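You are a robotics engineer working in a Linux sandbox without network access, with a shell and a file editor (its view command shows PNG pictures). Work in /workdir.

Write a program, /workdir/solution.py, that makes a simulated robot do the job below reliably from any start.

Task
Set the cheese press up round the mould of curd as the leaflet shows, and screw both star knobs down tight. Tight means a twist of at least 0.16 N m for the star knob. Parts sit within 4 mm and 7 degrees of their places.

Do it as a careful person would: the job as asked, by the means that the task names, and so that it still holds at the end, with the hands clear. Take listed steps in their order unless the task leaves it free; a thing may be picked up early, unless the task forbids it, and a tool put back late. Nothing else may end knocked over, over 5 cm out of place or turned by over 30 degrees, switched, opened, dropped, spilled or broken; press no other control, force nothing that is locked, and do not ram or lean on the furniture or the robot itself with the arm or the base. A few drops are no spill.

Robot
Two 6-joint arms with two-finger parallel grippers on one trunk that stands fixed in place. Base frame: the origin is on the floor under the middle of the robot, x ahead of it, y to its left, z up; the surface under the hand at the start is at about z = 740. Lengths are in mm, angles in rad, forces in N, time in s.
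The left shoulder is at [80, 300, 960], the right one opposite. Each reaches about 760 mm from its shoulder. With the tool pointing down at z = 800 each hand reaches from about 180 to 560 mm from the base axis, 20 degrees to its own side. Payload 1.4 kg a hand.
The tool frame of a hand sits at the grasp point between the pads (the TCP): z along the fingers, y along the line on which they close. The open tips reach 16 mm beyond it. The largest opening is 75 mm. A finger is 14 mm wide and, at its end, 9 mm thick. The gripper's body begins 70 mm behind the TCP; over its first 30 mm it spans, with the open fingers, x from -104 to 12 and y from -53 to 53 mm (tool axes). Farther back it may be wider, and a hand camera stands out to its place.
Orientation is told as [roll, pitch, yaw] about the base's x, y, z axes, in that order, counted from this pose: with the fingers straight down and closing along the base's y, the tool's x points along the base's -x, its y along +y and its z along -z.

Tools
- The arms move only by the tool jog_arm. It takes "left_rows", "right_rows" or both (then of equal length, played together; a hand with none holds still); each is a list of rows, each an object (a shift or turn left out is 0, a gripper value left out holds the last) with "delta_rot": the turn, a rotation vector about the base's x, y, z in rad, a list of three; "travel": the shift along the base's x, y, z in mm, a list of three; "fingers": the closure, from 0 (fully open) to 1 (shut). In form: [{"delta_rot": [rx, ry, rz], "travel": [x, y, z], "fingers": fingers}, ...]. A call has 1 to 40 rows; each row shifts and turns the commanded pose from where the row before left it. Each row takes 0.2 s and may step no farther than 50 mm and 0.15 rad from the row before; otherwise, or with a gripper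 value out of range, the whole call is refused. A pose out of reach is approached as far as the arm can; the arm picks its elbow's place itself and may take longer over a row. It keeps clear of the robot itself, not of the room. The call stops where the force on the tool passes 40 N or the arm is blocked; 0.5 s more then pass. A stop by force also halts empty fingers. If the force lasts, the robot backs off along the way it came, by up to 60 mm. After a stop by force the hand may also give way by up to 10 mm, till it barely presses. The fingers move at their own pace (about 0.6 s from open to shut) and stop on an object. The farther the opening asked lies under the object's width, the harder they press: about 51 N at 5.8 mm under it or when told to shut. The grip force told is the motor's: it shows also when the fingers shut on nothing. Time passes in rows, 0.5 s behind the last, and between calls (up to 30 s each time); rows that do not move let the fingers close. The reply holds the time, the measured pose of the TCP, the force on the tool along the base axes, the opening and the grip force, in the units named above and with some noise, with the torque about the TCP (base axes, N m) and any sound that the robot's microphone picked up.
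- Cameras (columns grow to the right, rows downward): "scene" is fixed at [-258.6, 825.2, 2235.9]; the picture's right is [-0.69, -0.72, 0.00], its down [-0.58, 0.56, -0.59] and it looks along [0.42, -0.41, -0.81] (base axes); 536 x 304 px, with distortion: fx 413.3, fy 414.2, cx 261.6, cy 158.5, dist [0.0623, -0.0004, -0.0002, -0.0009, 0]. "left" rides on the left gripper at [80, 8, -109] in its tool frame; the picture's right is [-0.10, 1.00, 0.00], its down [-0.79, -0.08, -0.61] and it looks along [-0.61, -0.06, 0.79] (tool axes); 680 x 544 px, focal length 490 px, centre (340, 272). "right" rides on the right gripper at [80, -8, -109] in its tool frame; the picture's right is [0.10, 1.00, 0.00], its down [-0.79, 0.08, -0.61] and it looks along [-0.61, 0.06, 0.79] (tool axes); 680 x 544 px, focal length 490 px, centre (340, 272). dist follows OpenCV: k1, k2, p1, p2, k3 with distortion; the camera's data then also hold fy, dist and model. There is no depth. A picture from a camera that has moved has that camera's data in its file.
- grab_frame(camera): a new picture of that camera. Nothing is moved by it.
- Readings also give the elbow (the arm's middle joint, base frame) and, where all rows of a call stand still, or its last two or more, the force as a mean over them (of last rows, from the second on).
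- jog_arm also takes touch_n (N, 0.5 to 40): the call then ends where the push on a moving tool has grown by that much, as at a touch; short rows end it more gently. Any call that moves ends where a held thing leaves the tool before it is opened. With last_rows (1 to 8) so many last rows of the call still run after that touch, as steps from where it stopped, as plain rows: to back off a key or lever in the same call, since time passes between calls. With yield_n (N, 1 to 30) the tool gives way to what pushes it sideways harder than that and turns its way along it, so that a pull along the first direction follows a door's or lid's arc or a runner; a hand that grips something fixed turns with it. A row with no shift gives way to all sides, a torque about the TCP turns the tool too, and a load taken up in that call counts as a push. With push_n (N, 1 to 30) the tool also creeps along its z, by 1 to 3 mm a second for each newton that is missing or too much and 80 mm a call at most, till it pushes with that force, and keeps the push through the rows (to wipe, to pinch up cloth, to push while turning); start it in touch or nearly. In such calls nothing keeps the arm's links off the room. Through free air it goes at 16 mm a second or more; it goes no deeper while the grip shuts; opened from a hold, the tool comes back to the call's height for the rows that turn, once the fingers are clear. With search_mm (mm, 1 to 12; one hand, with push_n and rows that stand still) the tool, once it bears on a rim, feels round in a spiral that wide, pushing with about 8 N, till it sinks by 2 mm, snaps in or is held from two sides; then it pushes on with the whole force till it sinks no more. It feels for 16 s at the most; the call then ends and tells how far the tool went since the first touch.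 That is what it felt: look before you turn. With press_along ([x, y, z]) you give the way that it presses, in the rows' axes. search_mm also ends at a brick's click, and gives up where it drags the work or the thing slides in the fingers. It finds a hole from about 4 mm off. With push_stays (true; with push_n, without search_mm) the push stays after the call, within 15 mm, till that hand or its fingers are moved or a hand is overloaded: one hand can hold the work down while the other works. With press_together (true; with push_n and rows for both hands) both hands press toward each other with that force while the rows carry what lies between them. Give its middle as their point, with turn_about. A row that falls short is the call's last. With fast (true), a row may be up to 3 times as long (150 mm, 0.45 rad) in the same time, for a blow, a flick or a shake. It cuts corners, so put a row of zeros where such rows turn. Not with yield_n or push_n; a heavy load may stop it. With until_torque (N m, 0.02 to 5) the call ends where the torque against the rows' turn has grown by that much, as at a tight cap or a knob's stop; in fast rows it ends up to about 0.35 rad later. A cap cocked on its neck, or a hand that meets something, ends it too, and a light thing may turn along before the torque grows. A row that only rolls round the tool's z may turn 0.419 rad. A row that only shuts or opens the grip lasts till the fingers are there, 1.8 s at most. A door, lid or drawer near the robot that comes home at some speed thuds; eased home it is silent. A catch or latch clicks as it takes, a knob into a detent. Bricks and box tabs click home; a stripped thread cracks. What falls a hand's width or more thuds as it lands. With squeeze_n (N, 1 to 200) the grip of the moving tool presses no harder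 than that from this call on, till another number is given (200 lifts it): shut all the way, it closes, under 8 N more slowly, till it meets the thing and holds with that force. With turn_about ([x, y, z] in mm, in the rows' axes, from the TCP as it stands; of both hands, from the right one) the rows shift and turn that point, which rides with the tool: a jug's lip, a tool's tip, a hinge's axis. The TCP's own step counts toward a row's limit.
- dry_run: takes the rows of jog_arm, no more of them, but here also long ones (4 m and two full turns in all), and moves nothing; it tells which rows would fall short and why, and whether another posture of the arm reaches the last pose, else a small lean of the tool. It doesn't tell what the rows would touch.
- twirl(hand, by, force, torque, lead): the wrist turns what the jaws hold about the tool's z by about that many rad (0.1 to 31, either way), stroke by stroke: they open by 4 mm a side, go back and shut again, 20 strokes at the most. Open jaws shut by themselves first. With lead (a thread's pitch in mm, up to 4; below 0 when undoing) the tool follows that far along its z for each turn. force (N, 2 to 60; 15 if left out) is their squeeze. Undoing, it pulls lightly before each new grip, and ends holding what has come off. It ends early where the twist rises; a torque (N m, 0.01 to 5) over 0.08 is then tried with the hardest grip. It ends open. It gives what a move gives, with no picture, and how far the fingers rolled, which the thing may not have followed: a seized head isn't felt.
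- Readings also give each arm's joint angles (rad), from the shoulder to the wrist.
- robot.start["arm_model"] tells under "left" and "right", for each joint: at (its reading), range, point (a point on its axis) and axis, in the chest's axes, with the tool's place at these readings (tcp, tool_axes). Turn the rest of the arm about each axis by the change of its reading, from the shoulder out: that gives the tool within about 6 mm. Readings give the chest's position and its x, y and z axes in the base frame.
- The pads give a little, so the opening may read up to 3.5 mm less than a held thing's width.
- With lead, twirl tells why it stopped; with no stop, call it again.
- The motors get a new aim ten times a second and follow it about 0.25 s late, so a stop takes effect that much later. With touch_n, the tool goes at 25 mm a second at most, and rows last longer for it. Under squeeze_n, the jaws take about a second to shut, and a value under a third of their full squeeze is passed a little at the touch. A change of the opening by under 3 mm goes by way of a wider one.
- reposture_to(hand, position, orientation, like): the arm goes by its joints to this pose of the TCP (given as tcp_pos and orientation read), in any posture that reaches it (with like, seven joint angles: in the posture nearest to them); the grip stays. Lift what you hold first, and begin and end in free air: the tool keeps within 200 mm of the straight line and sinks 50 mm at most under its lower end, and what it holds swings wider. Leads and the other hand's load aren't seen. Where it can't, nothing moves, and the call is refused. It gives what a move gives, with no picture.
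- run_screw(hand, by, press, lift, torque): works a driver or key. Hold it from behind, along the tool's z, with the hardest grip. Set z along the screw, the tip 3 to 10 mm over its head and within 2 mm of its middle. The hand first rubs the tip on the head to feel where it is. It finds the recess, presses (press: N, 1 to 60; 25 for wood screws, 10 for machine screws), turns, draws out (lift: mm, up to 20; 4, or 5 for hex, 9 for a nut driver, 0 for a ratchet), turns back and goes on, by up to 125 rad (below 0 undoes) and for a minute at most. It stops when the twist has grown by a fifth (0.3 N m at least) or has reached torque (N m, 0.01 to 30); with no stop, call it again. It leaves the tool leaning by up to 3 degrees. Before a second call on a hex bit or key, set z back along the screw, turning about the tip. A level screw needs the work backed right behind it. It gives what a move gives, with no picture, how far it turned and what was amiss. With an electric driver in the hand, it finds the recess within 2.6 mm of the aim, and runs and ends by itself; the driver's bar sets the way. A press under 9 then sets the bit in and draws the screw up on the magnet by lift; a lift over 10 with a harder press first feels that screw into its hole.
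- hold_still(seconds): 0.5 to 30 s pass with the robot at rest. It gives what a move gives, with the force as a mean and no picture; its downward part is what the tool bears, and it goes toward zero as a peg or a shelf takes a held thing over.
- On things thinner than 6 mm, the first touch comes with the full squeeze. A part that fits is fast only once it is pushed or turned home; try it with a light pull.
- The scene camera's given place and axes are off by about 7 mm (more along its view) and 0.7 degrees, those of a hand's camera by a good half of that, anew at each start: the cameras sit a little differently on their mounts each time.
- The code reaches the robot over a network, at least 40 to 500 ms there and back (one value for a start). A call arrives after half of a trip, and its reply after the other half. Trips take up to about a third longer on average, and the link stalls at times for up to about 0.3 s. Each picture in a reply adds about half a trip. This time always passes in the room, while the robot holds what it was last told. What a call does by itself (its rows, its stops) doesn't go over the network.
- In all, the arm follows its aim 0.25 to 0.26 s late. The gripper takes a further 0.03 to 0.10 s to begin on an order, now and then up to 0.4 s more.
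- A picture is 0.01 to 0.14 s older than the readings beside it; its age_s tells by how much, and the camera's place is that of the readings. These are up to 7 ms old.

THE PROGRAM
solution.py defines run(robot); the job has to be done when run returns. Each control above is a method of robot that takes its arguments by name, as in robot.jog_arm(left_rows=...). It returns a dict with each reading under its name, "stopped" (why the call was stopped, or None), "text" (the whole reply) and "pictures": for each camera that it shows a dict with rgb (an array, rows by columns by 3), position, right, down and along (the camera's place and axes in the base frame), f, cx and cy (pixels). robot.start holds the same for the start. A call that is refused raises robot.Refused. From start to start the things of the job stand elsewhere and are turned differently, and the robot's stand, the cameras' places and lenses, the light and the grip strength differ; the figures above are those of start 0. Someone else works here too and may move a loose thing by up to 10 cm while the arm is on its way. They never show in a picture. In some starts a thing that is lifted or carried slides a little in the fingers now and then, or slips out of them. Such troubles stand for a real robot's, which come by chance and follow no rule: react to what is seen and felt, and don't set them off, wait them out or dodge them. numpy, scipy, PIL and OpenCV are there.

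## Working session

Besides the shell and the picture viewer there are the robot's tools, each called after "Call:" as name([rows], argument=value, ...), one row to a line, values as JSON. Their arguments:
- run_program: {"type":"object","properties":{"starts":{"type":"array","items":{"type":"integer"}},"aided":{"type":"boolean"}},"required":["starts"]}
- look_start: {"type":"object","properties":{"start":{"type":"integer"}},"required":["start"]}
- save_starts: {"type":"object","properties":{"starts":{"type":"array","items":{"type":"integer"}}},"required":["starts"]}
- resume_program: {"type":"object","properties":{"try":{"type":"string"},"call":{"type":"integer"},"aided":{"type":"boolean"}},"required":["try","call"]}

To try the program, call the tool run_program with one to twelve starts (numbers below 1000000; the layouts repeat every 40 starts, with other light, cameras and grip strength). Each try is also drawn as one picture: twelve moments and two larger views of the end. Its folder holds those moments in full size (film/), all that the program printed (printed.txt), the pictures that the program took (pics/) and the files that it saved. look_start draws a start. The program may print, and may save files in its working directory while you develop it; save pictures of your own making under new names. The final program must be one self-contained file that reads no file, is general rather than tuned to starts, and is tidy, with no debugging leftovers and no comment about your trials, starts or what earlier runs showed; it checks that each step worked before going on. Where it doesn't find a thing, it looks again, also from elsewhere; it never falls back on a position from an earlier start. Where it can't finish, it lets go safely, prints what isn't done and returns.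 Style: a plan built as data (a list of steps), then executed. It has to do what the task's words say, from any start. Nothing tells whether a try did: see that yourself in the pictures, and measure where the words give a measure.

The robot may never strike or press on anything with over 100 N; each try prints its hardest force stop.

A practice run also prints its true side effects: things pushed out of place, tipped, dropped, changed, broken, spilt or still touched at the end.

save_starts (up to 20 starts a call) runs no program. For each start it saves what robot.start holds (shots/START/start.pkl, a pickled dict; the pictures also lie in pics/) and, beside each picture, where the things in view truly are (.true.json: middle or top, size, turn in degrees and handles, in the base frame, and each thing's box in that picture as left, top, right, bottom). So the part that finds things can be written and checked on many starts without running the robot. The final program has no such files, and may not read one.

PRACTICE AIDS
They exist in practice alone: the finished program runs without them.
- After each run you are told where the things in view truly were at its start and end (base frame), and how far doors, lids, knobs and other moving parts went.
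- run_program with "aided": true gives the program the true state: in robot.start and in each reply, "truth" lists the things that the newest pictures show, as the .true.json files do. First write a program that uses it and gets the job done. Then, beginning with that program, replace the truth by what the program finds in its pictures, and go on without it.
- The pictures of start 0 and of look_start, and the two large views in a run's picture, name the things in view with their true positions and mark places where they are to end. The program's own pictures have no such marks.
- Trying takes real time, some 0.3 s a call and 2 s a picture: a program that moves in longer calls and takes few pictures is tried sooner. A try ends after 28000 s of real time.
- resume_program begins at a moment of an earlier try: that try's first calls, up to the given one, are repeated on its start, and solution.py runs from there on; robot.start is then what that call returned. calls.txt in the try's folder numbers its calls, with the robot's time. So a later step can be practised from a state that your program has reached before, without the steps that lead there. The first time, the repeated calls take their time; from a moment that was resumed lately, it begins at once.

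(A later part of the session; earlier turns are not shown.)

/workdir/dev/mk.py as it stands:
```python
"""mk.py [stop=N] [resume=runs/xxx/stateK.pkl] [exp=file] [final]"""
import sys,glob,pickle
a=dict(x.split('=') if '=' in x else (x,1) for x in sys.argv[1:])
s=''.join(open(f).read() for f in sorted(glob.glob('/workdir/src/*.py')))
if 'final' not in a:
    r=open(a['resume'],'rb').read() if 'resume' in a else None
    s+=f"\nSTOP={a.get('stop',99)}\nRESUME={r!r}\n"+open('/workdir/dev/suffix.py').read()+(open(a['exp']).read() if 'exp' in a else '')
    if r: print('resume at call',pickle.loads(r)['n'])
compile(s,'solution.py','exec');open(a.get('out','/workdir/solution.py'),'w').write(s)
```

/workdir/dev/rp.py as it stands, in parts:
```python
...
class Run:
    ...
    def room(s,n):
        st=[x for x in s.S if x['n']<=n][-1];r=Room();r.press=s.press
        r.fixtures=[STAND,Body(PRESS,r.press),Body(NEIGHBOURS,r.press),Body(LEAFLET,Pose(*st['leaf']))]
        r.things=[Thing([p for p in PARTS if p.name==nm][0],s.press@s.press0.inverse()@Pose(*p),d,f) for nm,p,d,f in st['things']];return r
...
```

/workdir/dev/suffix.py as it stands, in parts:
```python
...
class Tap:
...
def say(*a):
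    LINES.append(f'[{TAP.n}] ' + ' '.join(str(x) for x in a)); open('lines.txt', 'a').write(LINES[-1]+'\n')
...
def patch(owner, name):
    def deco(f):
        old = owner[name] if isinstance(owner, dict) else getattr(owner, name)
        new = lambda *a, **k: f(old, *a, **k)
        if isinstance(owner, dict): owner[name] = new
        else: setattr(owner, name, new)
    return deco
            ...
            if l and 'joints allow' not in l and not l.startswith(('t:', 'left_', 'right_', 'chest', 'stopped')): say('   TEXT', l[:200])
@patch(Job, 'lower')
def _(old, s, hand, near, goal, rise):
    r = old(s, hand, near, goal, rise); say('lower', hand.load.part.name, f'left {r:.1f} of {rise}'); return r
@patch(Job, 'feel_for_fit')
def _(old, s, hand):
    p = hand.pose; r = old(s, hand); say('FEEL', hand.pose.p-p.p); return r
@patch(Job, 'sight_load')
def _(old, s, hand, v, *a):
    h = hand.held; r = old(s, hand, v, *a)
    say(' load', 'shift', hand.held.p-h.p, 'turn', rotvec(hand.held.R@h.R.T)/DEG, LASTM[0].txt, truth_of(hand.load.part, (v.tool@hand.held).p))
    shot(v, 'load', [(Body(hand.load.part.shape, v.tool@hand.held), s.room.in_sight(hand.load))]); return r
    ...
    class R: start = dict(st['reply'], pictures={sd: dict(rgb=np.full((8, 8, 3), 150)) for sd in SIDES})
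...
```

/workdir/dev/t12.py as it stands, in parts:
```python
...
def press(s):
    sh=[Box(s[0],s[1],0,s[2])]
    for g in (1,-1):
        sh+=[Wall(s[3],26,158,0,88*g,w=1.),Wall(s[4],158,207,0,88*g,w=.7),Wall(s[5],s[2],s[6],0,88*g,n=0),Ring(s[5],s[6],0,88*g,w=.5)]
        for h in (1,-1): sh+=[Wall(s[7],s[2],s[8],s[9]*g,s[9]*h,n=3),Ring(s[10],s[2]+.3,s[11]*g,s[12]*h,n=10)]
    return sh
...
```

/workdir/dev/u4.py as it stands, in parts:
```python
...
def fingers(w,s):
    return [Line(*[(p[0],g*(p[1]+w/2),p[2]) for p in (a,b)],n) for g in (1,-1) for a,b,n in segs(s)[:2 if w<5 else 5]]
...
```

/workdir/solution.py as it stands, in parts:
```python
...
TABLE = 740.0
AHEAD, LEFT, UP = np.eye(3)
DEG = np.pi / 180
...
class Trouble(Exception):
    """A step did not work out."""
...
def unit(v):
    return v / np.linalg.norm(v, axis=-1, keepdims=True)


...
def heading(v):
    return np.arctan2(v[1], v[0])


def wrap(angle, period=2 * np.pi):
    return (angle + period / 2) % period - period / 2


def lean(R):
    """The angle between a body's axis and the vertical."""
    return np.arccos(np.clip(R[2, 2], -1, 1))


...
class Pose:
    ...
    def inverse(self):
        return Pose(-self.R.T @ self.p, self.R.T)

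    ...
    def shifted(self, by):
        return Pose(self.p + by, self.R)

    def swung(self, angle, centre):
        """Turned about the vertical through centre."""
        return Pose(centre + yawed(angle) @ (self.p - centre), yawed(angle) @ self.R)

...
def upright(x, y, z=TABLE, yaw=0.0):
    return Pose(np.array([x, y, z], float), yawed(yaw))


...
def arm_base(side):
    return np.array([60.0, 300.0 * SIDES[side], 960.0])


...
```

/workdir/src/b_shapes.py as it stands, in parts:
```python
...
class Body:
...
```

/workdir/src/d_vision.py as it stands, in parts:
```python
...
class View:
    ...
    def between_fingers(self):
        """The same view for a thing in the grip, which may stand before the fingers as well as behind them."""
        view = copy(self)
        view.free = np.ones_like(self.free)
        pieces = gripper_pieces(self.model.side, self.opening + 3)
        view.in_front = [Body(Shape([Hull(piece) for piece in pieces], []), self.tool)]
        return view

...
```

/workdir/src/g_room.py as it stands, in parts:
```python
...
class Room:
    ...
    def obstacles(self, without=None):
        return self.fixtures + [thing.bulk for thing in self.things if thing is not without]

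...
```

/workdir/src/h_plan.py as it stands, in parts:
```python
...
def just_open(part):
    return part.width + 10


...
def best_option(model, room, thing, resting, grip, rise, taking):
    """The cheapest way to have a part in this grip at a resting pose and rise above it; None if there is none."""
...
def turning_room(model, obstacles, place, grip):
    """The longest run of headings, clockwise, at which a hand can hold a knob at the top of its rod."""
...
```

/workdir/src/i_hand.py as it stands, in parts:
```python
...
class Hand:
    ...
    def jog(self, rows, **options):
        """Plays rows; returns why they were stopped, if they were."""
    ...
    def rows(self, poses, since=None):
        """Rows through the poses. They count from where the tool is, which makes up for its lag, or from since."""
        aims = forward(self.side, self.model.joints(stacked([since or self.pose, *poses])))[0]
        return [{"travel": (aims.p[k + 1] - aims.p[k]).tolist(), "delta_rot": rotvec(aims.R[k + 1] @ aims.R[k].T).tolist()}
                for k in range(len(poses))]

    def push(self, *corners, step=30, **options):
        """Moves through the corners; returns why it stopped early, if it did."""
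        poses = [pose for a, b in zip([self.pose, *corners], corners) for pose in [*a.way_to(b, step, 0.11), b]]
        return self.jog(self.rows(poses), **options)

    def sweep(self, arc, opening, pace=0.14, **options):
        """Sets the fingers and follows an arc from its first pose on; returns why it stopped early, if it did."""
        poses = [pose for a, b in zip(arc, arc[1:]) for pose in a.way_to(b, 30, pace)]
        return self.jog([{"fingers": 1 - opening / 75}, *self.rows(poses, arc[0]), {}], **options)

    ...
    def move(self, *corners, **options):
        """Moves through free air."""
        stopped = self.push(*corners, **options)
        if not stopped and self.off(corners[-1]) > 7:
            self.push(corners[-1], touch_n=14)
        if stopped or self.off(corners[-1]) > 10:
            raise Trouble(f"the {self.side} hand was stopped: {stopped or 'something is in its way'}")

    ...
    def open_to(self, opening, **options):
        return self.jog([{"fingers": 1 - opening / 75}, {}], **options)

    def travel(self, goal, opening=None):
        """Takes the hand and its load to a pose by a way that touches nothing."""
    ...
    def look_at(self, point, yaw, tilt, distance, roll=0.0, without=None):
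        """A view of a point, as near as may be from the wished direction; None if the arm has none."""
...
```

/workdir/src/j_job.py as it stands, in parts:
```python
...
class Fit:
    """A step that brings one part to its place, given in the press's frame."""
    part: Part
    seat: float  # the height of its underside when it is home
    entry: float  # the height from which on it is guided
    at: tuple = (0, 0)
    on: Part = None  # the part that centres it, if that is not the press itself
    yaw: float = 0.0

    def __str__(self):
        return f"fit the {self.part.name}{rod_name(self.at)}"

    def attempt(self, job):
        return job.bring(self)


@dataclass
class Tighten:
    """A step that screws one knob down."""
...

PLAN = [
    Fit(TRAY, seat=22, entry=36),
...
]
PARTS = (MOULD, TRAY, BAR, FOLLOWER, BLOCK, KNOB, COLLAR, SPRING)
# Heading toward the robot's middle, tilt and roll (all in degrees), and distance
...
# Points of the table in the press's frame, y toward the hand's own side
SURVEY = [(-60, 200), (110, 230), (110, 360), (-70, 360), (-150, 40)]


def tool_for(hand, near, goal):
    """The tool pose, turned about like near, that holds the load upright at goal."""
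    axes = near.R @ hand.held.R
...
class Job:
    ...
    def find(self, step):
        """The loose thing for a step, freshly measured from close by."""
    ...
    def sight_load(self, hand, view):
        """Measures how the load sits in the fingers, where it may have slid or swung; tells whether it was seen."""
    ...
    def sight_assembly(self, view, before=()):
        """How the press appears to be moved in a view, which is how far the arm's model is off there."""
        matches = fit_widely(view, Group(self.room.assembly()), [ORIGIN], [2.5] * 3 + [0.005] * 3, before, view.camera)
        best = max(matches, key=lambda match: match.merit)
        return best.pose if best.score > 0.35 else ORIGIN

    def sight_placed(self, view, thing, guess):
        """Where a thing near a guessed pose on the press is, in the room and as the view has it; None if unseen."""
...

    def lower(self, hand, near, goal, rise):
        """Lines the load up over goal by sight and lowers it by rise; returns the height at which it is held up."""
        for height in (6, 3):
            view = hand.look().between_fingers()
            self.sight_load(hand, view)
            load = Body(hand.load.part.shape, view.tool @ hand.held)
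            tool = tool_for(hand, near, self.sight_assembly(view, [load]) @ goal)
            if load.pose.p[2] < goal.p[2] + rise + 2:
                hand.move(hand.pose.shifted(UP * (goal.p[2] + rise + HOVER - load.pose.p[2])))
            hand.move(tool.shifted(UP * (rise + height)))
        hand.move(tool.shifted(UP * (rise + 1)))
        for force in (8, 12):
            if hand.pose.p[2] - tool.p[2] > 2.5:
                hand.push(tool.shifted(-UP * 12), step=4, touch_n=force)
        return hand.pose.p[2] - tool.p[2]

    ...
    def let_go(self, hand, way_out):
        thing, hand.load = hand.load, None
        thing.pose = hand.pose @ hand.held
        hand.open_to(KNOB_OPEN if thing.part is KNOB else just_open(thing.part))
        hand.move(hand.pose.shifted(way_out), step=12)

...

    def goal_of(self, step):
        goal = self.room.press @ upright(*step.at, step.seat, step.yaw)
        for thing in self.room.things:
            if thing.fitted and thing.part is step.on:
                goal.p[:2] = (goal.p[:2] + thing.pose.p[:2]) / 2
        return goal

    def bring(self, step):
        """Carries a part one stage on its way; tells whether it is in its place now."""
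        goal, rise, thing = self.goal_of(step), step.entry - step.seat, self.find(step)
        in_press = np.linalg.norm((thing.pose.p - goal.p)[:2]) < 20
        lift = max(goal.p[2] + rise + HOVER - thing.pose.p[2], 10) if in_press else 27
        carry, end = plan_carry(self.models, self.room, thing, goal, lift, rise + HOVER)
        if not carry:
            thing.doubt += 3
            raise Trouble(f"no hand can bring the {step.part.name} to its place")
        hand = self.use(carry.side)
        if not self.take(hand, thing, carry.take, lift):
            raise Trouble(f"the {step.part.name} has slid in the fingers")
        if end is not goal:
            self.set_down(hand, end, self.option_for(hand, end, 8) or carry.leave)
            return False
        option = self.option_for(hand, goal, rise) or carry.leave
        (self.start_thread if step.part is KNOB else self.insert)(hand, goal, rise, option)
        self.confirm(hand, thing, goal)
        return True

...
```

```bash
cd /workdir; cat src/g_room.py src/h_plan.py
```

```text
# ---------------------------------------------------------------- keeping clear of things

def finger_balls():
    """Balls (centre and radius) that fill a finger; y counts from its pad."""
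    balls = [(x, y, 16, 0) for x in (-7, 7) for y in (0, 9)] + [(-79, 8, -62, 9), (-94, 8, -66, 9)]
    for z, front, thick in ((11.5, -9, 9), (4, -17, 9), (-4, -24, 9), (-13, -31, 9), (-22, -38, 12), (-32, -46, 16),
                            (-44, -56, 20), (-58, -70, 24)):
        r = thick / 2
        balls += [(x, r, z, r) for x in np.linspace(7 - r, front + r, int((7 - front) / thick + 0.9))]
    return np.array(balls, float)


FINGER_BALLS = finger_balls()
PALM_BALLS = np.array([(x, y, -78, 16) for x in (-4, -25, -46, -67, -88) for y in (-37, -13, 13, 37)]
                      + [(-44, 0, z, 36) for z in (-115, -155)] + [(-75, y, -101, 16) for y in (-20, 0, 20)]
                      + [(x, 0, -120, 14) for x in (5, 28, 52)], float)
# The wrist's motors: outward, across and down from the knuckle
WRIST_BALLS = np.array([(0, 0, 0, 40), (0, 0, -WRIST, 42), (56, 0, 0, 35)]
                       + [(80, 24 * np.cos(a), 24 * np.sin(a), 12) for a in np.arange(8) * np.pi / 4])


def hand_balls(side, opening):
    fingers = [np.c_[points, FINGER_BALLS[:, 3]] for points in both_fingers(FINGER_BALLS[:, :3], opening)]
    camera = [(85, 8 * SIDES[side] + y, -116, 20) for y in (-8, 8)]
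    return np.vstack([*fingers, PALM_BALLS, camera])


def part_balls(part):
    """Balls that fill a part roughly."""
    if part is BAR:
        return np.array([(x, y, 9, 9) for x in np.linspace(-97, 97, 14) for y in (-9, 9)])
    r = min(part.height / 2, 11)
    rim = ring(part.radius - r, 0)[::3, :2] if part.radius > 16 else ring(part.radius - r + 0.1, 0)[::2, :2]
    levels = [r] if part is FOLLOWER else np.linspace(r, part.height - r, int(part.height / 20 + 1))
    return np.array([(*at, z, r) for at in rim for z in levels])


TABLE_TOP = Body(Shape([Box((170, -2000, -40), (2000, 2000, 0))], []), upright(0, 0))
STAND = Body(Shape([Box((-300, -425, 790), (165, 425, 865)), Box((-300, -380, 790), (125, 380, 1500))], []), ORIGIN)
UNSEEN = Body(Shape([Box((180, -900, 0), (900, 900, 215))], []), upright(0, 0))
UNSEEN_PARTS = Body(Shape([Box((180, -900, 0), (900, 900, 80))], []), upright(0, 0))
# In the press's frame: the wall behind it, and what belongs to the neighbouring jobs on either side.
NEIGHBOURS = Shape([Box((280, -2000, 0), (400, 2000, 900)), Box((-400, 450, 0), (300, 900, 50)),
                    Box((-400, -900, 0), (300, -450, 50)), Box((-300, -900, 0), (300, -720, 200)),
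                    Box((0, -900, 0), (200, -450, 300), Pose(np.array([40.0, 0, 0]), turn([0, 27 * DEG, 0])))], [])


@dataclass(eq=False)
class Thing:
    """One of the loose parts, and where it was last seen."""
    part: Part
    pose: Pose
    doubt: float = 1.0
    fitted: bool = False

    @property
    def body(self):
        return Body(self.part.shape, self.pose)

    @property
    def bulk(self):
        return Body(self.part.bulk, self.pose)


class Room:
    def __init__(self):
        self.press, self.fixtures, self.things = None, [STAND, UNSEEN], []
        self.lost = {}  # for each kind of part that was dropped, the spot on the table under which that happened

    def obstacles(self, without=None):
        return self.fixtures + [thing.bulk for thing in self.things if thing is not without]

    def in_sight(self, without=None):
        fixtures = [body for body in self.fixtures if body.shape is PRESS or body.shape is LEAFLET]
        return fixtures + [thing.body for thing in self.things if thing is not without]

    def loose(self, part):
        return [thing for thing in self.things if thing.part is part and not thing.fitted]

    def lacks(self, part):
        return sum(thing.part is part for thing in self.things) < part.count

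    def assembly(self):
        return [Body(PRESS, self.press)] + [thing.body for thing in self.things if thing.fitted]

    def is_free(self, part, pose):
        """Whether a part could lie there without being inside something larger."""
        larger = [thing for thing in self.things if thing.part.radius >= part.radius]
        gap = gaps(self.fixtures + [thing.bulk for thing in larger], pose.p[None, None] + UP * 3, np.zeros(1))[0]
        return gap > 5 and all(np.linalg.norm(thing.pose.p - pose.p) > 1.5 * part.patch[1] for thing in larger)

    def update(self, view, part):
        """Brings the loose things of one kind up to date with a picture."""
        def doubt_at(pose, others):
            share = share_in_sight(view, Body(part.shape, pose), others)
            distance = np.linalg.norm(pose.p - view.camera.p)
            return distance / 120 / share ** 2 if share > 0.45 and distance < 560 else np.inf

        def thing_near(rough, reach, doubt, others):
            match = match_part(view, part, all_ways_round(part, rough), resting_spread(part, reach), others)
            return match and Thing(part, match.pose, doubt * max(0.7 / match.score, 1) ** 3)

        for thing in self.loose(part):
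            others = self.in_sight(thing)
            doubt = doubt_at(thing.pose, others)
            if doubt < max(thing.doubt, 4):
                seen = thing_near(thing.pose, min(3 + thing.doubt / 2, 7), doubt, others)
                if seen and (seen.doubt < 1.3 * thing.doubt or np.linalg.norm(seen.pose.p - thing.pose.p) > 2 * doubt):
                    thing.pose, thing.doubt = seen.pose, seen.doubt
                elif not seen and doubt < 4:
                    self.things.remove(thing)
        found = [thing for thing in self.loose(part) if thing.doubt > 6]
        self.things = [thing for thing in self.things if thing not in found]
        for spot in colour_spots(view, part, self.in_sight()) if self.lacks(part) else []:
            doubt = doubt_at(spot, self.in_sight()) if self.is_free(part, spot) else np.inf
            found.append(doubt < np.inf and thing_near(spot, 7, doubt, self.in_sight()))
        for thing in sorted(filter(None, found), key=lambda thing: thing.doubt):
            if self.lacks(part) and self.is_free(part, thing.pose):
                self.things.append(thing)


def gaps(bodies, centres, radii):
    """For each set of balls, the least gap to the bodies, up to 30."""
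    least, radii = np.full(centres.shape[:2], 30.0), np.broadcast_to(radii, centres.shape[:2])
    squares = dot(centres, centres)[..., 0]
    for body in bodies:
        near = squares - 2 * centres @ body.pose.p + body.pose.p @ body.pose.p < (body.shape.reach + 30 + radii) ** 2
        if near.any():
            least[near] = np.minimum(least[near], body.distance(centres[near]) - radii[near])
    return least.min(1)


def slack(model, poses):
    """For each tool pose, how far the joints stay from their ends; negative where it is out of reach."""
    q = model.joints(stacked(poses))
    return np.c_[q - JOINT_LOW, JOINT_HIGH - q, q[:, 2] + model.errors[2] - ELBOW_ZERO - 0.2].min(1)


def clearance(model, poses, balls, bodies):
    """For each tool pose, the gap that the arm and the balls riding on the tool leave to the bodies."""
    tools = stacked(poses)
    elbow, wrist, knuckle = model.base.world(forward(model.side, model.true_joints(tools))[1])
    down, across = (knuckle - wrist) / WRIST, unit((knuckle - arm_base(model.side))[:, [1, 0, 2]] * [-1, 1, 0])
    centres = np.hstack([tools.p[:, None] + balls[:, :3] @ tools.R.transpose(0, 2, 1),
                         knuckle[:, None] + WRIST_BALLS[:, :3] @ np.stack([np.cross(down, across), across, down], 1),
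                         (0.3 * elbow + 0.7 * wrist)[:, None]])
    return gaps(bodies, centres, np.r_[balls[:, 3], WRIST_BALLS[:, 3], 40])


# ---------------------------------------------------------------- choosing grips and ways

PAD = np.array([-1.0, 0.0, 7.0])  # the middle of the pads' ends, in the tool's frame
TILTS = np.array([-30, -15, 0, 15, 25, 35, 42, 47, 53, 60, 68, 76]) * DEG
BACK_OFF, HOVER = 50.0, 12.0
KNOB_OPEN, STROKE_GRIP = 56.0, (6, 0, 15)


def wide_open(part):
    return min(part.width + 24, 75)


def just_open(part):
    return part.width + 10


def grip_pose(spot, tilt):
    axes = tool_axes(0, tilt)
    return Pose(np.array(spot) - axes @ PAD, axes)


def spins(part, for_pick):
    """The turns of a part about its own axis that make no difference."""
    if part is BAR or (for_pick and part in (TRAY, KNOB)):
        leeway = (0,) if part is BAR else (-12, 0, 12)
        return [spin + by * DEG for spin in np.arange(0, 6.28, part.period) for by in leeway]
    return np.arange(0, 360, 10) * DEG


def ways_out(tool):
    """The moves that take open fingers off a part: back along them, slantwise, or straight up."""
    return [-tool.R[:, 2] * BACK_OFF, unit(UP - tool.R[:, 2]) * BACK_OFF, UP * BACK_OFF]


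@dataclass
class Option:
    """A pose at which a hand can take or leave a part."""
    cost: float
    tool: Pose
    way_out: np.ndarray


def with_load(balls, part, held):
    """The hand's balls and those of a part at its pose in the tool's frame."""
    load = part_balls(part)
    return np.vstack([balls, np.c_[held.world(load[:, :3]), load[:, 3]]])


def exit_gap(model, tool, balls, obstacles):
    """The gap on the best straight way from a pose into the open."""
    ways = [UP * 180] + [UP * 40 + 150 * way for way in (np.cross(UP, tool.R[:, 1]), -AHEAD)]
    ends = [tool.shifted(way) for way in ways]
    return max((clearance(model, tool.way_to(end, 16, 1), balls, obstacles).min()
                for end, ease in zip(ends, slack(model, ends)) if ease > 0), default=0)


def best_option(model, room, thing, resting, grip, rise, taking):
    """The cheapest way to have a part in this grip at a resting pose and rise above it; None if there is none."""
    part, obstacles, best = thing.part, room.obstacles(thing), None
    balls = hand_balls(model.side, wide_open(part) if taking else just_open(part))
    tools = [spun(resting, spin) @ grip for spin in spins(part, taking)]
    ease = np.minimum(slack(model, tools), slack(model, [tool.shifted(UP * rise) for tool in tools]))
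    q = model.joints(stacked(tools))
    strains = 6 * np.maximum(0.25 - ease, 0) + 0.5 * np.abs(q[:, 4] - np.pi / 2) + 0.1 * np.abs(q[:, 5])
    reached = [k for k in np.argsort(strains) if ease[k] > 0]
    for k, gap in zip(reached, reached and clearance(model, [tools[k] for k in reached], balls, obstacles)):
        tool, own = tools[k], [TABLE_TOP, Body(part.shape, resting if taking else tools[k] @ grip.inverse())]
        if gap < 3 or (best and best.cost <= strains[k] + 0.2 * max(14 - gap, 0)):
            continue
        gap = min(gap, *clearance(model, [tool.shifted(UP * rise * share) for share in (0.5, 1)], balls, obstacles))
        if gap > 3 and not taking:
            loaded = with_load(balls, part, grip.inverse())
            gap = min(gap, exit_gap(model, tool.shifted(UP * rise), loaded, obstacles))
        for rank, way in enumerate(ways_out(tool) if gap > 3 else []):
            poses = [tool.shifted(way * share) for share in (0, 0.33, 0.66, 1)]
            if slack(model, poses).min() > 0 and clearance(model, poses, balls, own).min() > 0.5:
                least = min(gap, clearance(model, poses[1:], balls, obstacles).min())
                cost = strains[k] + 0.2 * rank + 0.2 * max(14 - least, 0)
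                if least > 3 and (not best or cost < best.cost):
                    best = Option(cost, tool, way)
    return best


@dataclass
class Carry:
    """One hand takes a part in one grip and leaves it somewhere else."""
    cost: float
    side: str
    grip: Pose
    take: Option
    leave: Option


class Stop:
    """A pose at which a part rests; works out on demand how each grip can take or leave it there."""

    def __init__(self, models, room, thing, resting, rise, least_tilt=-np.inf):
        self.least_tilt = least_tilt
        self.option = lru_cache(None)(lambda side, spot, tilt, taking: best_option(
            models[side], room, thing, resting, grip_pose(spot, tilt), rise, taking))


def best_carry(part, source, goal):
    grips = [(0.6 * abs(tilt - 20 * DEG) + 0.4 * rank, spot, tilt)
             for (rank, spot), tilt in product(enumerate(part.grips), TILTS)]
    best = None
    for (cost, spot, tilt), side in product(sorted(grips), SIDES):
        take = (not best or cost < best.cost) and source.option(side, spot, tilt, True)
        leave = take and tilt >= goal.least_tilt and goal.option(side, spot, tilt, False)
        if leave and (not best or cost + take.cost + leave.cost < best.cost):
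            best = Carry(cost + take.cost + leave.cost, side, grip_pose(spot, tilt), take, leave)
    return best


def free_spots(room, thing, goal):
    """Resting poses where a part can be set down between two grips, the handiest first."""
    if thing.part is BAR:
        return [upright(*goal.p, yaw) for yaw in np.arange(-45, 46, 15) * DEG]
    places = room.press.world(list(product(np.arange(-160, 121, 20), np.arange(-360, 361, 20), [0])))
    gap = gaps(room.obstacles(thing), places[:, None] + UP * 12, np.array([thing.part.radius + 25]))
    score = np.linalg.norm(places - (thing.pose.p + [400, 0, TABLE]) / 2, axis=1) - 5 * gap + np.where(gap < 0, np.inf, 0)
    spots = []
    while len(spots) < 10 and np.isfinite(score.min()):
        spots.append(upright(*places[score.argmin()]))
        score[np.linalg.norm(places - spots[-1].p, axis=1) < 60] = np.inf
    return spots


def plan_carry(models, room, thing, goal, lift, rise):
    """The next carry that brings a part toward its goal, and where it ends; both None if there is no way."""
    source = Stop(models, room, thing, thing.pose, lift)
    end = Stop(models, room, thing, goal, rise, thing.part.least_tilt)
    direct = best_carry(thing.part, source, end)
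    cost, best = (direct.cost, (direct, goal)) if direct else (np.inf, (None, None))
    for spot in free_spots(room, thing, goal):
        if cost < 4:
            break
        between = Stop(models, room, thing, spot, 20)
        first = best_carry(thing.part, source, between)
        second = first and best_carry(thing.part, between, end)
        if second and max(first.cost, second.cost) + 1.5 < cost:
            cost, best = max(first.cost, second.cost) + 1.5, (first, spot)
    return best


def turning_room(model, obstacles, place, grip):
    """The longest run of headings, clockwise, at which a hand can hold a knob at the top of its rod."""
    yaws = np.arange(120, -121, -7.5) * DEG
    tools = [upright(*place + UP * lift, yaw) @ grip for yaw in yaws for lift in (20, 0, -12)]
    fits = (slack(model, tools) > 0.04) & (clearance(model, tools, hand_balls(model.side, KNOB_OPEN), obstacles) > 6)
    best, run = [], []
    for yaw, fit_here in zip(yaws, fits.reshape(-1, 3).all(1)):
        run = run + [yaw] if fit_here else []
        best = max(best, run, key=len)
    return best


def plan_strokes(models, room, knob):
    """The side, grip and headings for the longest strokes that turn a knob by a whole number of lobes."""
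    obstacles, plans = room.obstacles(knob), []
    for side, tilt in product(SIDES, np.array([47, 53, 42, 60, 35, 68]) * DEG):
        grip = grip_pose(STROKE_GRIP, tilt)
        yaws = turning_room(models[side], obstacles, knob.pose.p, grip)
        count = max(count for count in (0, 9, 17) if count <= len(yaws))
        plans.append((count, side, grip, yaws[(len(yaws) - count) // 2:][:count]))
    return max(plans, key=lambda plan: plan[0])[1:]


def corners_round(model, end):
    """Poses above and behind one end of a way, turned as it is or facing away from the shoulder."""
    inward = unit((arm_base(model.side) - end.p) * [1, 1, 0])
    backs = [0 * UP] + [way * far for way in (np.cross(UP, end.R[:, 1]), -AHEAD) for far in (75, 150)]
    facing = wrap(heading(-inward) - heading(end.R[:, 1]) + np.pi / 2)
    places = [end.shifted(UP * up + back) for up in (0, 40, 110, 180) for back in backs]
    return places[1:] + [place.swung(facing, place.p) for place in places]


def corners_between(start, goal, count):
    """Poses strewn round the way between two poses, leaning as these do."""
    chance, between = np.random.default_rng(count), start.way_to(goal, 10, 0.06)
    low, high = np.minimum(start.p, goal.p) - [220, 100, 0], np.maximum(start.p, goal.p) + [30, 100, 240]
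    return [Pose(chance.uniform(low, high), yawed(chance.uniform(-0.8, 0.8)) @ between[k].R)
            for k in chance.integers(len(between), size=count)]


def shortest_way(nodes, passable):
    """The nodes on a short way from the first to the second; steps are only tested when a way needs them."""
    places, axes = np.array([node.p for node in nodes]), np.array([node.R.ravel() for node in nodes])
    angles = np.arccos(np.clip((axes @ axes.T - 1) / 2, -1, 1))
    length, passed = 25 + np.linalg.norm(places[:, None] - places, axis=2) + 80 * angles, set()
    for _ in range(600):
        total, before = dijkstra(length.T, indices=1, return_predecessors=True)
        if not np.isfinite(total[0]):
            break
        way = [0]
        while way[-1] != 1:
            way.append(before[way[-1]])
        for a, b in zip(way, way[1:]):
            poses = [] if (a, b) in passed else nodes[a].way_to(nodes[b], 10, 0.06)
            if poses and not (passable(poses[len(poses) // 8::len(poses) // 4 + 1]).all() and passable(poses).all()):
                length[a, b] = length[b, a] = np.inf
                length[[a, b]] += 8
                break
            passed.add((a, b))
        else:
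            return [nodes[k] for k in way[1:]]
    return None


def route(model, start, goal, balls, bodies):
    """Corners of a way between two tool poses that keeps the balls clear of the bodies; None if there is none."""
    end_gaps = np.minimum(clearance(model, [start, goal], balls, bodies) - 1.5, 16)
    least_slack = min(0, *slack(model, [start, goal])) - 0.02

    def passable(poses):
        from_ends = np.linalg.norm(stacked(poses).p[:, None] - [start.p, goal.p], axis=2)
        margins = np.minimum((end_gaps + 0.1 * from_ends).min(1), 16)
        return (slack(model, poses) > least_slack) & (clearance(model, poses, balls, bodies) > margins)

    if passable(start.way_to(goal, 10, 0.06)).all():
        return [goal]
    for count in (60, 400):
        corners = corners_round(model, start) + corners_round(model, goal) + corners_between(start, goal, count)
        way = shortest_way([start, goal, *compress(corners, passable(corners))], passable)
        if way:
            return way
    return None


def viewpoints(model, room, point, yaw, tilt, distance, roll, without):
    """Tool poses from which the hand's camera sees a point below the fingertips, the nearest to the wish first."""
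    balls, found = hand_balls(model.side, 75), []
    gaze = np.array([-np.sin(0.37), 0, np.cos(0.37)])
    for swing, lean_by, farther in product(np.arange(-60, 61, 15), (-30, -20, -10, 0, 10, 20, 30), (0, 40, 90, 150)):
        axes = tool_axes(yaw + swing * DEG, tilt + lean_by * DEG, roll)
        tool = Pose(point - axes @ (gaze * (distance + farther) + model.mount.p), axes)
        found.append((abs(swing) + 1.5 * abs(lean_by) + 0.3 * farther, tool))
    for _, tool in sorted(found, key=lambda entry: entry[0]):
        eye = (tool @ model.mount).p
        if (slack(model, [tool])[0] > 0.08 and clearance(model, [tool], balls, room.obstacles() + [TABLE_TOP])[0] > 22
                and not any(body.hides(eye, point[None])[0] for body in room.in_sight(without))):
            yield tool
```

```bash
cd /workdir; ls runs | tail -15; for s in 47 54; do echo == $s; awk '/STATE 9/,/STATE 11/' runs/014_start$s/lines.txt | cut -c1-210 | grep -v scan | tail -62; done
```

```text
011_start17
012_start17
013_start17
013_start2
013_start31
013_start7
014_start42
014_start47
014_start54
014_start61
014_start65
014_start71
015_start47
015_start65
016_start65
== 47
[261]  match star knob [ 366.9 -350.6  743.3] y47.2 l0.0 shift [-0.9  0.5  1.8] 0.70 0.48
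[262]   mv r 1 [ 366. -351.  767.] err [-0.4 -0.2 -2. ] [ 0.   0.1 -0. ] F [0.7, -0.3, -1.4] w 61.5  
[263]   mv r 1 [ 366. -351.  767.] err [ 0.4 -0.2  0.1] [0.  0.1 0.1] F [-0.4, 0.2, -1.5] w 61.5  
[264]   open r 0 -> 39.6 57.7 
[265]   mv r 1 [ 366. -351.  794.] err [-1.8  0.4 -0.1] [ 0.1  0.1 -0. ] F [-0.8, -0.7, -0.9] w 39.6  
[266]  load shift [ 0.8  0.3 -1.7] turn [-0.3  0.3  0.3] 0.75
[267]   mv r 2 [505. -17. 988.] err [ 0.5 -2.   0.8] [-0.3 -0.2  0.2] F [-1.5, -2.0, -0.3] w 39.6  
[268]  load shift [ 0.1 -0.  -0.1] turn [-0.1  0.1 -0. ] 0.72
[268]  assembly [0. 0. 0.] 0.34 n118
[269]   mv r 1 [505. -16. 982.] err [ 1.9 -0.5  1.5] [-0.1 -0.2  0.2] F [3.7, 0.7, 2.2] w 39.6  
[270]  load shift [ 0. -0. -0.] turn [-0.  -0.1 -0.1] 0.71
[270]  assembly [0. 0. 0.] 0.30 n127
[271]   mv r 1 [505. -16. 979.] err [ 0.6  0.4 -1.4] [ 0.2  0.3 -0.3] F [7.3, 3.9, 2.0] w 39.6  
[272]   mv r 1 [505. -16. 977.] err [-0.1  0.8 -2.9] [ 0.4  0.4 -0.2] F [2.2, 0.7, -2.3] w 39.6  
[272] lower star knob left 2.1 of 4.0
[273]   sweep r turn 12 err [-0.   0.1  3.5] yaw -8/-8 F [-2.1, -3.4, -1.2] T [0.33, -0.06, 0.07] w 39.6 
[274]   mv r 1 [505. -16. 993.] err [  0.1  -0.1 -20.2] [ 0.   0.2 -0.2] F [-3.2, -4.5, -1.9] w 39.6 stopped in row 2 (right hand): the force on the tool changed by as much as  
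[275]   open r 56.0 -> 56.4 0.0 
[276]   mv r 1 [ 479.  -13. 1003.] err [-0.1 -0.5 -2.9] [-0.6 -0.1  0.4] F [1.5, 1.7, 0.8] w 56.4  
[277]  assembly [-0.1  0.8 -0.2] 0.36 n158
[277] placed star knob was [ -0.3  88.9 210.4] y4.6 l0.4 seen [ -0.1  88.3 211.1] y2.0 l0.8 0.74 n89
[277] STATE 10
[278]   mv r 2 [ 444. -434.  862.] err [0.7 1.  5.9] [-0.5 -0.4 -0.3] F [-2.8, 1.0, -0.5] w 56.4  
[279]   open r 75 -> 75.0 0.1 
[280] plan star knob [ 452.1 -446.   740.4] y37.3 l0.0 right tilt 47 cost 0.3 yaw -23>10 direct 0s
[281]   mv r 1 [ 417. -431.  798.] err [ 1.6  0.9 -0.3] [ 0.2 -0.2  0.6] F [0.3, 0.3, 1.3] w 75.0  
[282]   open r 62 -> 62.2 0.1 
[283]  match star knob [ 456.3 -449.2  741.3] y52.9 l0.0 shift [ 4.2 -3.2  0.9] 0.56 0.60
[284]   mv r 2 [ 455. -449.  764.] err [-2.8  0.2 -1.2] [-0.2  0.4 -0.4] F [-1.3, 1.0, 0.6] w 62.2  
[285]  match star knob None shift [1.1 2.5 0.7] 0.41 0.32
[286]   mv r 1 [ 417. -431.  798.] err [-0.1 -2.7 -2.6] [-0.1 -0.1 -0. ] F [-1.6, -1.0, 0.7] w 62.2  
[286] TROUBLE the star knob is not where it was
[287]   mv r 1 [ 448. -437.  863.] err [-0.2  0.8  4.9] [-0.  -0.3 -0.5] F [-1.2, -0.4, 0.0] w 62.2  
[288]   open r 75 -> 75.1 0.0 
[289] plan star knob [ 451.6 -446.5  741.5] y97.8 l0.0 right tilt 47 cost 0.3 yaw -22>10 direct 0s
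[290]   mv r 1 [ 416. -432.  799.] err [3.6 0.5 0.2] [-0.1 -0.6  0.5] F [0.5, 0.5, 0.9] w 75.1  
[291]   open r 62 -> 62.1 0.0 
[292]  match star knob [ 452.5 -447.2  743.1] y99.2 l0.0 shift [ 0.9 -0.8  1.6] 0.72 0.60
[293]   mv r 2 [ 451. -447.  766.] err [-4.6  1.7 -0.8] [-0.1  0.4 -0.3] F [-0.2, 2.0, 1.4] w 62.1  
[294]  match star knob [ 451.5 -447.6  743.7] y102.7 l0.0 shift [-1.  -0.4  0.6] 0.81 0.52
[295]   mv r 1 [ 450. -447.  767.] err [ 1.8 -0.6  1.1] [-0.3 -0.3 -0.4] F [-0.5, -1.0, 0.8] w 62.1  
[296]   mv r 1 [ 450. -447.  767.] err [ 0.5 -0.1 -0.6] [0.  0.1 0.3] F [0.5, -0.8, 0.2] w 62.1  
[297]   open r 0 -> 39.5 57.4 
[298]   mv r 1 [ 450. -447.  793.] err [-2.9  0.8 -5.2] [ 0.3  0.7 -0.1] F [0.8, 0.8, -1.4] w 39.5  
[299]  load shift [-0.1  0.3  0.2] turn [0.1 0.  0. ] 0.83
[300]   mv r 2 [ 503. -194.  987.] err [ 0.7 -2.1  2.8] [ 0.6 -0.   0.3] F [2.3, -0.3, 0.9] w 39.5  
[301]  load shift [ 0.2  0.1 -0.2] turn [0.1 0.1 0. ] 0.82
[301]  assembly [-0.5  0.4  0.4] 0.55 n512
[302]   mv r 1 [ 503. -194.  981.] err [-0.6 -1.  -1.9] [ 0.   0.2 -0.2] F [-2.4, 0.4, -1.0] w 39.5  
[303]  load shift [ 0.  0. -0.] turn [ 0.1 -0.   0.1] 0.81
[303]  assembly [-0.9  0.9  0.3] 0.53 n563
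[304]   mv r 1 [ 503. -193.  978.] err [-0.3  0.5  1.8] [-0.   0.1 -0.1] F [0.2, -0.6, -0.6] w 39.5  
[305]   mv r 1 [ 503. -193.  976.] err [ 1.6 -0.2  2.1] [ 0.1 -0.6  0. ] F [0.2, -0.3, 0.5] w 39.5  
[306]   mv r 1 [ 503. -193.  959.] err [ 0.6  0.8 12.9] [ 0.3 -0.4 -0.2] F [-6.4, 0.4, -1.6] w 39.3 stopped in row 5 (right hand): the force on the tool changed by as much as  
[306] lower star knob left 0.9 of 4.0
[307]   sweep r turn 12 err [ 0.  -2.   3.8] yaw -30/-30 F [-1.9, -1.8, 1.5] T [0.11, 0.05, 0.03] w 39.3 
[308]   mv r 1 [ 503. -192.  992.] err [  0.4  -1.4 -19.5] [-0.   0.1 -0.3] F [0.7, 0.6, 0.2] w 39.3 stopped in row 3 (right hand): the force on the tool changed by as much as  
[309]   open r 56.0 -> 56.5 0.1 
[310]   mv r 1 [ 478. -179. 1000.] err [-0.2 -0.6 -3.8] [-0.2  0.4  0.1] F [0.4, -0.7, -1.3] w 56.5  
[311]  assembly [-0.2 -0.1  0.4] 0.63 n136
[311] placed star knob was [  0.4 -89.7 210.5] y89.2 l0.6 seen [  0.8 -88.3 210.1] y88.3 l0.3 0.80 n89
[311] STATE 11
== 54
[263] STATE 9
[264]   mv r 2 [ 417. -229.  951.] err [0.3 0.7 0.5] [ 0.2 -0.4 -0.1] F [1.3, 0.7, 0.5] w 39.3  
[265]   open r 75 -> 75.0 0.0 
[266] plan star knob [ 477.3 -229.   740.7] y34.1 l0.0 right tilt 53 cost 0.5 yaw 22>40 direct 1s
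[267]   mv r 1 [ 438. -245.  793.] err [0.7 0.6 3. ] [ 0.1 -0.6 -0.2] F [-0.1, -0.3, 2.4] w 75.0  
[268]   open r 62 -> 61.9 0.0 
[269]  match star knob [ 479.1 -229.4  740. ] y36.3 l0.0 shift [ 1.8 -0.4 -0.7] 0.77 0.54
[270]   mv r 2 [ 477. -230.  762.] err [-0.8 -1.1  0.4] [-0.1  0.4  0.1] F [-0.4, -0.4, 1.4] w 61.9  
[271]  match star knob [ 478.8 -227.6  739.8] y37.2 l0.0 shift [-0.3  1.8 -0.2] 0.79 0.49
[272]   mv r 1 [ 477. -229.  762.] err [ 1.9 -0.3  0.9] [ 0.1  0.  -0. ] F [-1.8, 0.1, -0.1] w 61.9  
[273]   mv r 1 [ 477. -229.  762.] err [ 1.7 -0.1  0.6] [ 0.1 -0.1 -0.2] F [-0.4, 0.3, 0.5] w 61.9  
[274]   open r 0 -> 40.1 52.8 
[275]   mv r 1 [ 478. -228.  790.] err [-3.1 -0.5 -4.5] [-0.2  0.7 -0.2] F [1.2, 0.0, -0.9] w 40.1  
[276]  load shift [ 0.1 -0.1 -0.4] turn [ 0.1 -0.3 -0.2] 0.70
[277]   mv r 3 [455.  32. 988.] err [0.  0.3 0.1] [0.1 0.2 0.2] F [-2.3, -1.2, -1.3] w 40.1  
[278]  load shift [-0.2 -0.   0.2] turn [-0.  -0.2  0. ] 0.81
[278]  assembly [0. 0. 0.] 0.20 n86
[279]   mv r 1 [455.  32. 982.] err [ 1.2 -0.6  2. ] [ 0.3 -0.   0.1] F [-5.7, -1.9, -1.1] w 40.1  
[280]  load shift [-0.1 -0.   0.3] turn [0.1 0.2 0. ] 0.81
[280]  assembly [0. 0. 0.] 0.19 n106
[281]   mv r 1 [455.  32. 979.] err [-0.4  0.6 -0.1] [0.1 0.  0.2] F [0.4, 0.7, 0.8] w 40.1  
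[282]   mv r 1 [455.  32. 977.] err [ 0.6 -0.8 -0.4] [-0.2 -0.2 -0.3] F [4.6, 3.1, 1.0] w 40.1  
[283]   mv r 1 [455.  32. 960.] err [ 1.8  1.2 12.6] [ 0.7 -0.5 -0.6] F [-0.2, 0.0, 0.5] w 39.5 stopped in row 6 (right hand): the force on the tool changed by as much as  
[283] lower star knob left 0.6 of 4.0
[284]   sweep r turn 12 err [ 0.7 -3.   3.7] yaw -0/-1 F [-1.2, -2.2, 0.2] T [-0.07, -0.06, -0.02] w 39.4 
[285]   mv r 1 [457.  32. 992.] err [  0.2  -0.3 -19.7] [ 0.1  0.  -0. ] F [0.0, -0.7, 0.2] w 39.4 stopped in row 3 (right hand): the force on the tool changed by as much as  
[286]   open r 56.0 -> 56.6 0.0 
[287]   mv r 1 [424.  32. 995.] err [ 0.   1.5 -2. ] [-0.  -0.1  0.1] F [1.2, 1.8, 0.9] w 56.6  
[288]  assembly [0. 0. 0.] 0.30 n113
[288] placed star knob was [  3.   85.9 209.6] y11.3 l1.4 seen [  3.3  86.3 209. ] y10.1 l0.4 0.76 n91
[288] STATE 10
[289]   mv r 2 [ 387. -348.  870.] err [-1.  -2.2  2.3] [ 0.   0.  -0.2] F [4.1, -1.3, -0.3] w 56.6  
[290]   open r 75 -> 74.4 0.1 
[291] plan star knob [ 402.6 -362.2  740.9] y28.6 l0.0 right tilt 42 cost 0.4 yaw -31>20 direct 0s
[292]   mv r 1 [ 373. -344.  802.] err [2.4 0.3 1.5] [ 0.1 -0.1  0.2] F [0.4, 0.0, 0.8] w 74.4  
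[293]   open r 62 -> 62.3 0.2 
[294]  match star knob [ 402.4 -362.8  741.1] y31.0 l0.0 shift [-0.2 -0.6  0.2] 0.77 0.50
[295]   mv r 2 [ 401. -362.  765.] err [-2.9  0.7 -0. ] [-0.2  0.3 -0.4] F [-0.6, 0.2, -0.2] w 62.3  
[296]  match star knob [ 402.4 -363.4  741. ] y32.0 l0.0 shift [ 0.  -0.6 -0.1] 0.74 0.49
[297]   mv r 1 [ 401. -363.  765.] err [ 1.6 -0.3  0.1] [ 0.  -0.2 -0.1] F [0.3, 2.0, 0.3] w 62.3  
[298]   mv r 1 [ 401. -363.  765.] err [-0.4 -0.3 -0.8] [-0.1  0.4  0.4] F [-1.0, -0.2, 0.5] w 62.3  
[299]   open r 0 -> 38.9 53.2 
[300]   mv r 1 [ 400. -362.  790.] err [-1.3 -0.9 -2.9] [ 0.1  0.3 -0.1] F [-0.2, -0.2, -0.4] w 38.9  
[301]  load shift [-0.6 -0.1  0.3] turn [-0.1 -0.2 -0. ] 0.73
[302]   mv r 2 [ 455. -145.  987.] err [ 1.3 -0.1  2. ] [ 0.5  0.1 -0.2] F [-6.5, -1.4, -3.2] w 38.9  
[303]  load shift [-0.1  0.   0.4] turn [ 0.3  0.1 -0.1] 0.75
[303]  assembly [-0.4  0.6 -0.6] 0.53 n485
[304]   mv r 1 [ 454. -145.  981.] err [0.9 0.5 1.3] [ 0.1 -0.2  0.2] F [-1.3, -0.5, -0.8] w 38.9  
[305]  load shift [-0.1 -0.   0.1] turn [ 0.2 -0.   0. ] 0.74
[305]  assembly [-0.4  0.4 -0.8] 0.52 n492
[306]   mv r 1 [ 454. -146.  978.] err [-1.   0.3  0.2] [-0.1  0.2  0.2] F [-5.6, -1.1, -3.2] w 38.9  
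[307]   mv r 1 [ 454. -146.  976.] err [-0.2 -0.7  0.5] [-0.2  0.2 -0.1] F [-2.5, 0.1, -0.8] w 38.9  
[308]   mv r 1 [ 454. -146.  959.] err [ 0.7 -0.1 11.8] [ 0.2  0.1 -0.7] F [0.8, 0.2, 0.0] w 38.9 stopped in row 3 (right hand): the force on the tool changed by as much as  
[308] lower star knob left -0.2 of 4.0
[309]   sweep r turn 12 err [ 0.2 -2.   3.6] yaw -15/-16 F [-3.2, -1.7, 0.9] T [0.06, 0.04, 0.04] w 38.9 
[310]   mv r 1 [ 454. -144.  990.] err [ -0.   -0.1 -19.7] [ 0.   0.2 -0.1] F [-1.9, -1.5, -1.3] w 38.9 stopped in row 3 (right hand): the force on the tool changed by as much as  
[311]   open r 56.0 -> 56.3 0.0 
[312]   mv r 1 [ 429. -136. 1000.] err [ 0.1  2.4 -3.4] [-0.   0.5 -0.3] F [0.5, 0.1, -0.6] w 56.3  
[313]  assembly [-0.2 -1.7 -0.5] 0.63 n154
[313] placed star knob was [  0.5 -89.9 208. ] y43.8 l0.4 seen [  0.3 -88.2 209. ] y45.2 l0.2 0.82 n87
[313] STATE 11
```

```bash
cd /workdir; python - <<'EOF'
import re
s=open('src/j_job.py').read()
a=s.index("    def lower(self, hand, near, goal, rise):"); b=s.index("    def goal_of(self, step):")
new='''    def let_go(self, hand, way_out, height):
        thing, hand.load = hand.load, None
        pose = hand.pose @ hand.held
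        thing.pose = upright(*pose.p[:2], height, heading(pose.R[:, 0]))
        hand.open_to(KNOB_OPEN if thing.part is KNOB else just_open(thing.part))
        hand.move(hand.pose.shifted(way_out), step=12)

    def option_for(self, hand, goal, rise):
        """The best way to leave the load at goal, as it now sits in the fingers."""
        return best_option(hand.model, self.room, hand.load, goal, hand.held.inverse(), rise + HOVER, False)

    def set_down(self, hand, spot, option):
        """Leaves the load at a spot where it stands freely."""
        hand.travel(tool_for(hand, option.tool, spot).shifted(UP * 16))
        self.sight_load(hand, hand.look().between_fingers())
        tool = tool_for(hand, option.tool, spot)
        hand.move(tool.shifted(UP * 8))
        hand.press(tool.shifted(-UP * 5))
        self.let_go(hand, option.way_out, spot.p[2])

    def line_up(self, hand, near, goal, rise, aim):
        """Brings the load just over its way in by sight; returns the tool's pose for the load at goal.

        A leaning tool yields outward when it bears down, so it is aimed a little short.
        """
        across = unit(near.R[:, 1] * [1, 1, 0])
        bias = aim[0] * np.cross(across, UP) + aim[1] * across - 2 * near.R[:, 2] * [1, 1, 0]
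        hand.travel(tool_for(hand, near, goal).shifted(UP * (rise + HOVER)))
        for look in range(3):
            view = hand.look().between_fingers()
            self.sight_load(hand, view)
            load = Body(hand.load.part.shape, view.tool @ hand.held)
            tool = tool_for(hand, near, self.sight_assembly(view, [load]) @ goal).shifted(bias)
            off = hand.pose.p - tool.p - UP * rise
            if look and np.hypot(*off[:2]) < 1.2 and lean(load.pose.R) < 1.5 * DEG:
                break
            if off[2] < 2:
                hand.move(hand.pose.shifted(UP * (HOVER - off[2])))
            hand.move(tool.shifted(UP * (rise + min(hand.pose.p[2] - tool.p[2] - rise, 9 - look))))
        return tool

    def lower(self, hand, tool, step):
        """Lowers a load that is lined up, a long way in two stages; tells whether it goes in."""
        if step.rise > 20:
            miss = hand.press(tool.shifted(UP * (step.rise - 14)))
            self.sight_load(hand, hand.look().between_fingers())
            if miss[2] > 5.5 or np.hypot(*miss[:2]) > 6 or lean((hand.pose @ hand.held).R) > 8 * DEG:
                return False
            tool = tool.shifted(miss * [1, 1, 0])
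        hand.press(tool.shifted(-UP * step.press))
        return hand.pose.p[2] - tool.p[2] < step.play

    def insert(self, hand, step, goal, option):
        """Lowers the load into its place and lets go of it."""
        for aim in AIMS:
            tool = self.line_up(hand, option.tool, goal, step.rise, aim)
            if self.lower(hand, tool, step):
                return self.let_go(hand, option.way_out, goal.p[2])
            hand.move(hand.pose.shifted(UP * (tool.p[2] + step.rise + HOVER - hand.pose.p[2])), step=10)
        raise Trouble(f"the {step.part.name} does not go in")

    def start_thread(self, hand, step, goal, option):
        """Sets a knob on its rod, gives it a first turn and lets go once a light pull shows that it has caught."""
        near = tool_for(hand, option.tool, goal)
        grip = upright(*goal.p, heading(near.R[:, 1]) - np.pi / 2).inverse() @ near
        yaws = turning_room(hand.model, self.room.obstacles(hand.load), goal.p, grip)
        if len(yaws) < 5:
            raise Trouble(f"the {hand.side} hand has no room to turn the knob")
        yaws = yaws[max(len(yaws) // 2 - 5, 0):][:11]
        for aim in AIMS:
            tool = self.line_up(hand, upright(*goal.p, yaws[0]) @ grip, goal, step.rise, aim)
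            if np.hypot(*hand.press(tool.shifted(-UP * step.press))[:2]) < 5:
                start, axis = hand.pose, (hand.pose @ hand.held).p
                hand.sweep([start] + [start.swung(yaw - yaws[0], axis).shifted(-UP * 4) for yaw in yaws], 0)
                if hand.press(hand.pose.shifted(UP * 18))[2] < -12:
                    return self.let_go(hand, -hand.pose.R[:, 2] * 40, goal.p[2])
            hand.move(hand.pose.shifted(UP * (tool.p[2] + step.rise + HOVER - hand.pose.p[2])), step=10)
        raise Trouble("the knob does not catch the thread")

    def confirm(self, hand, thing, step, goal):
        """Looks whether a thing that was let go sits at goal, from other sides too if it does not seem to."""
        part, seen = thing.part, None
        guess = upright(*(goal.p + thing.pose.p) / 2, heading(thing.pose.R[:, 0]))
        facing = heading(goal.p - arm_base(hand.side))
        for swing, tilt in ((0, None), (0, 25), (30, 45), (-30, 10)):
            view = (hand.look_at(goal.p + UP * part.height, facing + swing * DEG, tilt * DEG, 230, without=thing)
                    if tilt else hand.look().between_fingers())
            seen = (view and self.sight_placed(view, thing, guess)) or seen
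            if seen:
                thing.pose, thing.doubt, off = seen[0], 1, seen[0].p - goal.p
                thing.fitted = (np.hypot(*off[:2]) < 5 and -step.play - 3 < off[2] < step.play + 1
                                and lean(thing.pose.R) < step.lean)
                if thing.fitted:
                    return
        if seen:
            raise Trouble(f"the {part.name} does not sit right")
        self.room.things.remove(thing)
        self.room.lost[part] = goal.p * [1, 1, 0] + UP * TABLE
        raise Trouble(f"the {part.name} is not seen in its place")

'''
s=s[:a]+new+s[b:]
s=s.replace('''    yaw: float = 0.0

    def __str__(self):
        return f"fit''','''    yaw: float = 0.0
    press: float = 5.0  # how far below the seat the hand aims
    play: float = 4.0  # how far above the seat it may stand
    lean: float = 5 * DEG  # how far it may lean there

    @property
    def rise(self):
        return self.entry - self.seat

    def __str__(self):
        return f"fit''')
a=s.index("PLAN = ["); b=s.index("PARTS = (")
s=s[:a]+'''# Until the knobs hold it, the bar can rock on the block, and with it all that is on the rods.
ROCKING = {"play": 12, "lean": 12 * DEG}
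PLAN = [
    Fit(TRAY, seat=22, entry=36, lean=3.5 * DEG),
    Fit(MOULD, seat=27, entry=45, on=TRAY, lean=3.5 * DEG),
    Fit(FOLLOWER, seat=80, entry=105, on=MOULD),
    Fit(BLOCK, seat=91, entry=126, on=FOLLOWER),
    Fit(BAR, seat=133, entry=ROD_TOP, yaw=90 * DEG, press=2, **ROCKING),
    *[Fit(SPRING, seat=151, entry=ROD_TOP, at=at, press=-2, **ROCKING) for at in RODS],
    *[Fit(COLLAR, seat=183, entry=ROD_TOP, at=at, press=-2, **ROCKING) for at in RODS],
    *[Fit(KNOB, seat=209, entry=ROD_TOP + 1, at=at, press=7, play=5) for at in RODS],
    *[Tighten(at) for at in RODS],
]
'''+s[b:]
s=s.replace('''(-150, 40)]

''','''(-150, 40)]
# Where the tries at fitting a part are aimed: along and across the tool's heading
AIMS = [(0, 0), (-2.5, 0), (3, 0), (0, 3), (0, -3)]

''')
s=s.replace('''        goal, rise, thing = self.goal_of(step), step.entry - step.seat, self.find(step)''','''        goal, rise, thing = self.goal_of(step), step.rise, self.find(step)''')
s=s.replace('''self.insert)(hand, goal, rise, option)
        self.confirm(hand, thing, goal)''','''self.insert)(hand, step, goal, option)
        self.confirm(hand, thing, step, goal)''')
open('src/j_job.py','w').write(s)

s=open('src/i_hand.py').read()
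s=s.replace('''    def sweep(self''','''    def press(self, goal):
        """Moves gently toward a pose from which something may keep it, then eases off; returns how far it is off."""
        stopped = all(self.push(goal, step=4, touch_n=15) for _ in range(2))
        miss = self.pose.p - goal.p
        if not stopped and np.linalg.norm(miss) > 3:
            self.jog(self.rows([goal.shifted(0.7 * miss)], goal))
        return miss

    def sweep(self''')
open('src/i_hand.py','w').write(s)

s=open('dev/suffix.py').read()
a=s.index("@patch(Job, 'lower')"); b=s.index("@patch(Job, 'sight_load')")
s=s[:a]+'''@patch(Job, 'lower')
def _(old, s, hand, tool, step):
    r = old(s, hand, tool, step); say('lower', hand.load.part.name, 'OK' if r else 'FAILED', hand.pose.p-tool.p); return r
@patch(Job, 'line_up')
def _(old, s, hand, near, goal, rise, aim):
    r = old(s, hand, near, goal, rise, aim); say('lined', hand.load.part.name, aim, hand.pose.p-r.p-UP*rise, 'tilt %.0f head %.0f' % (lean(-near.R)/DEG, wrap(heading(near.R[:,1])-np.pi/2)/DEG)); return r
@patch(Hand, 'press')
def _(old, s, goal):
    r = old(s, goal); say(' press', r, 'then', s.pose.p-goal.p); return r
'''+s[b:]
open('dev/suffix.py','w').write(s)
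EOF
python dev/mk.py; grep -n "feel_for_fit" solution.py
```

```text
(no output)
```

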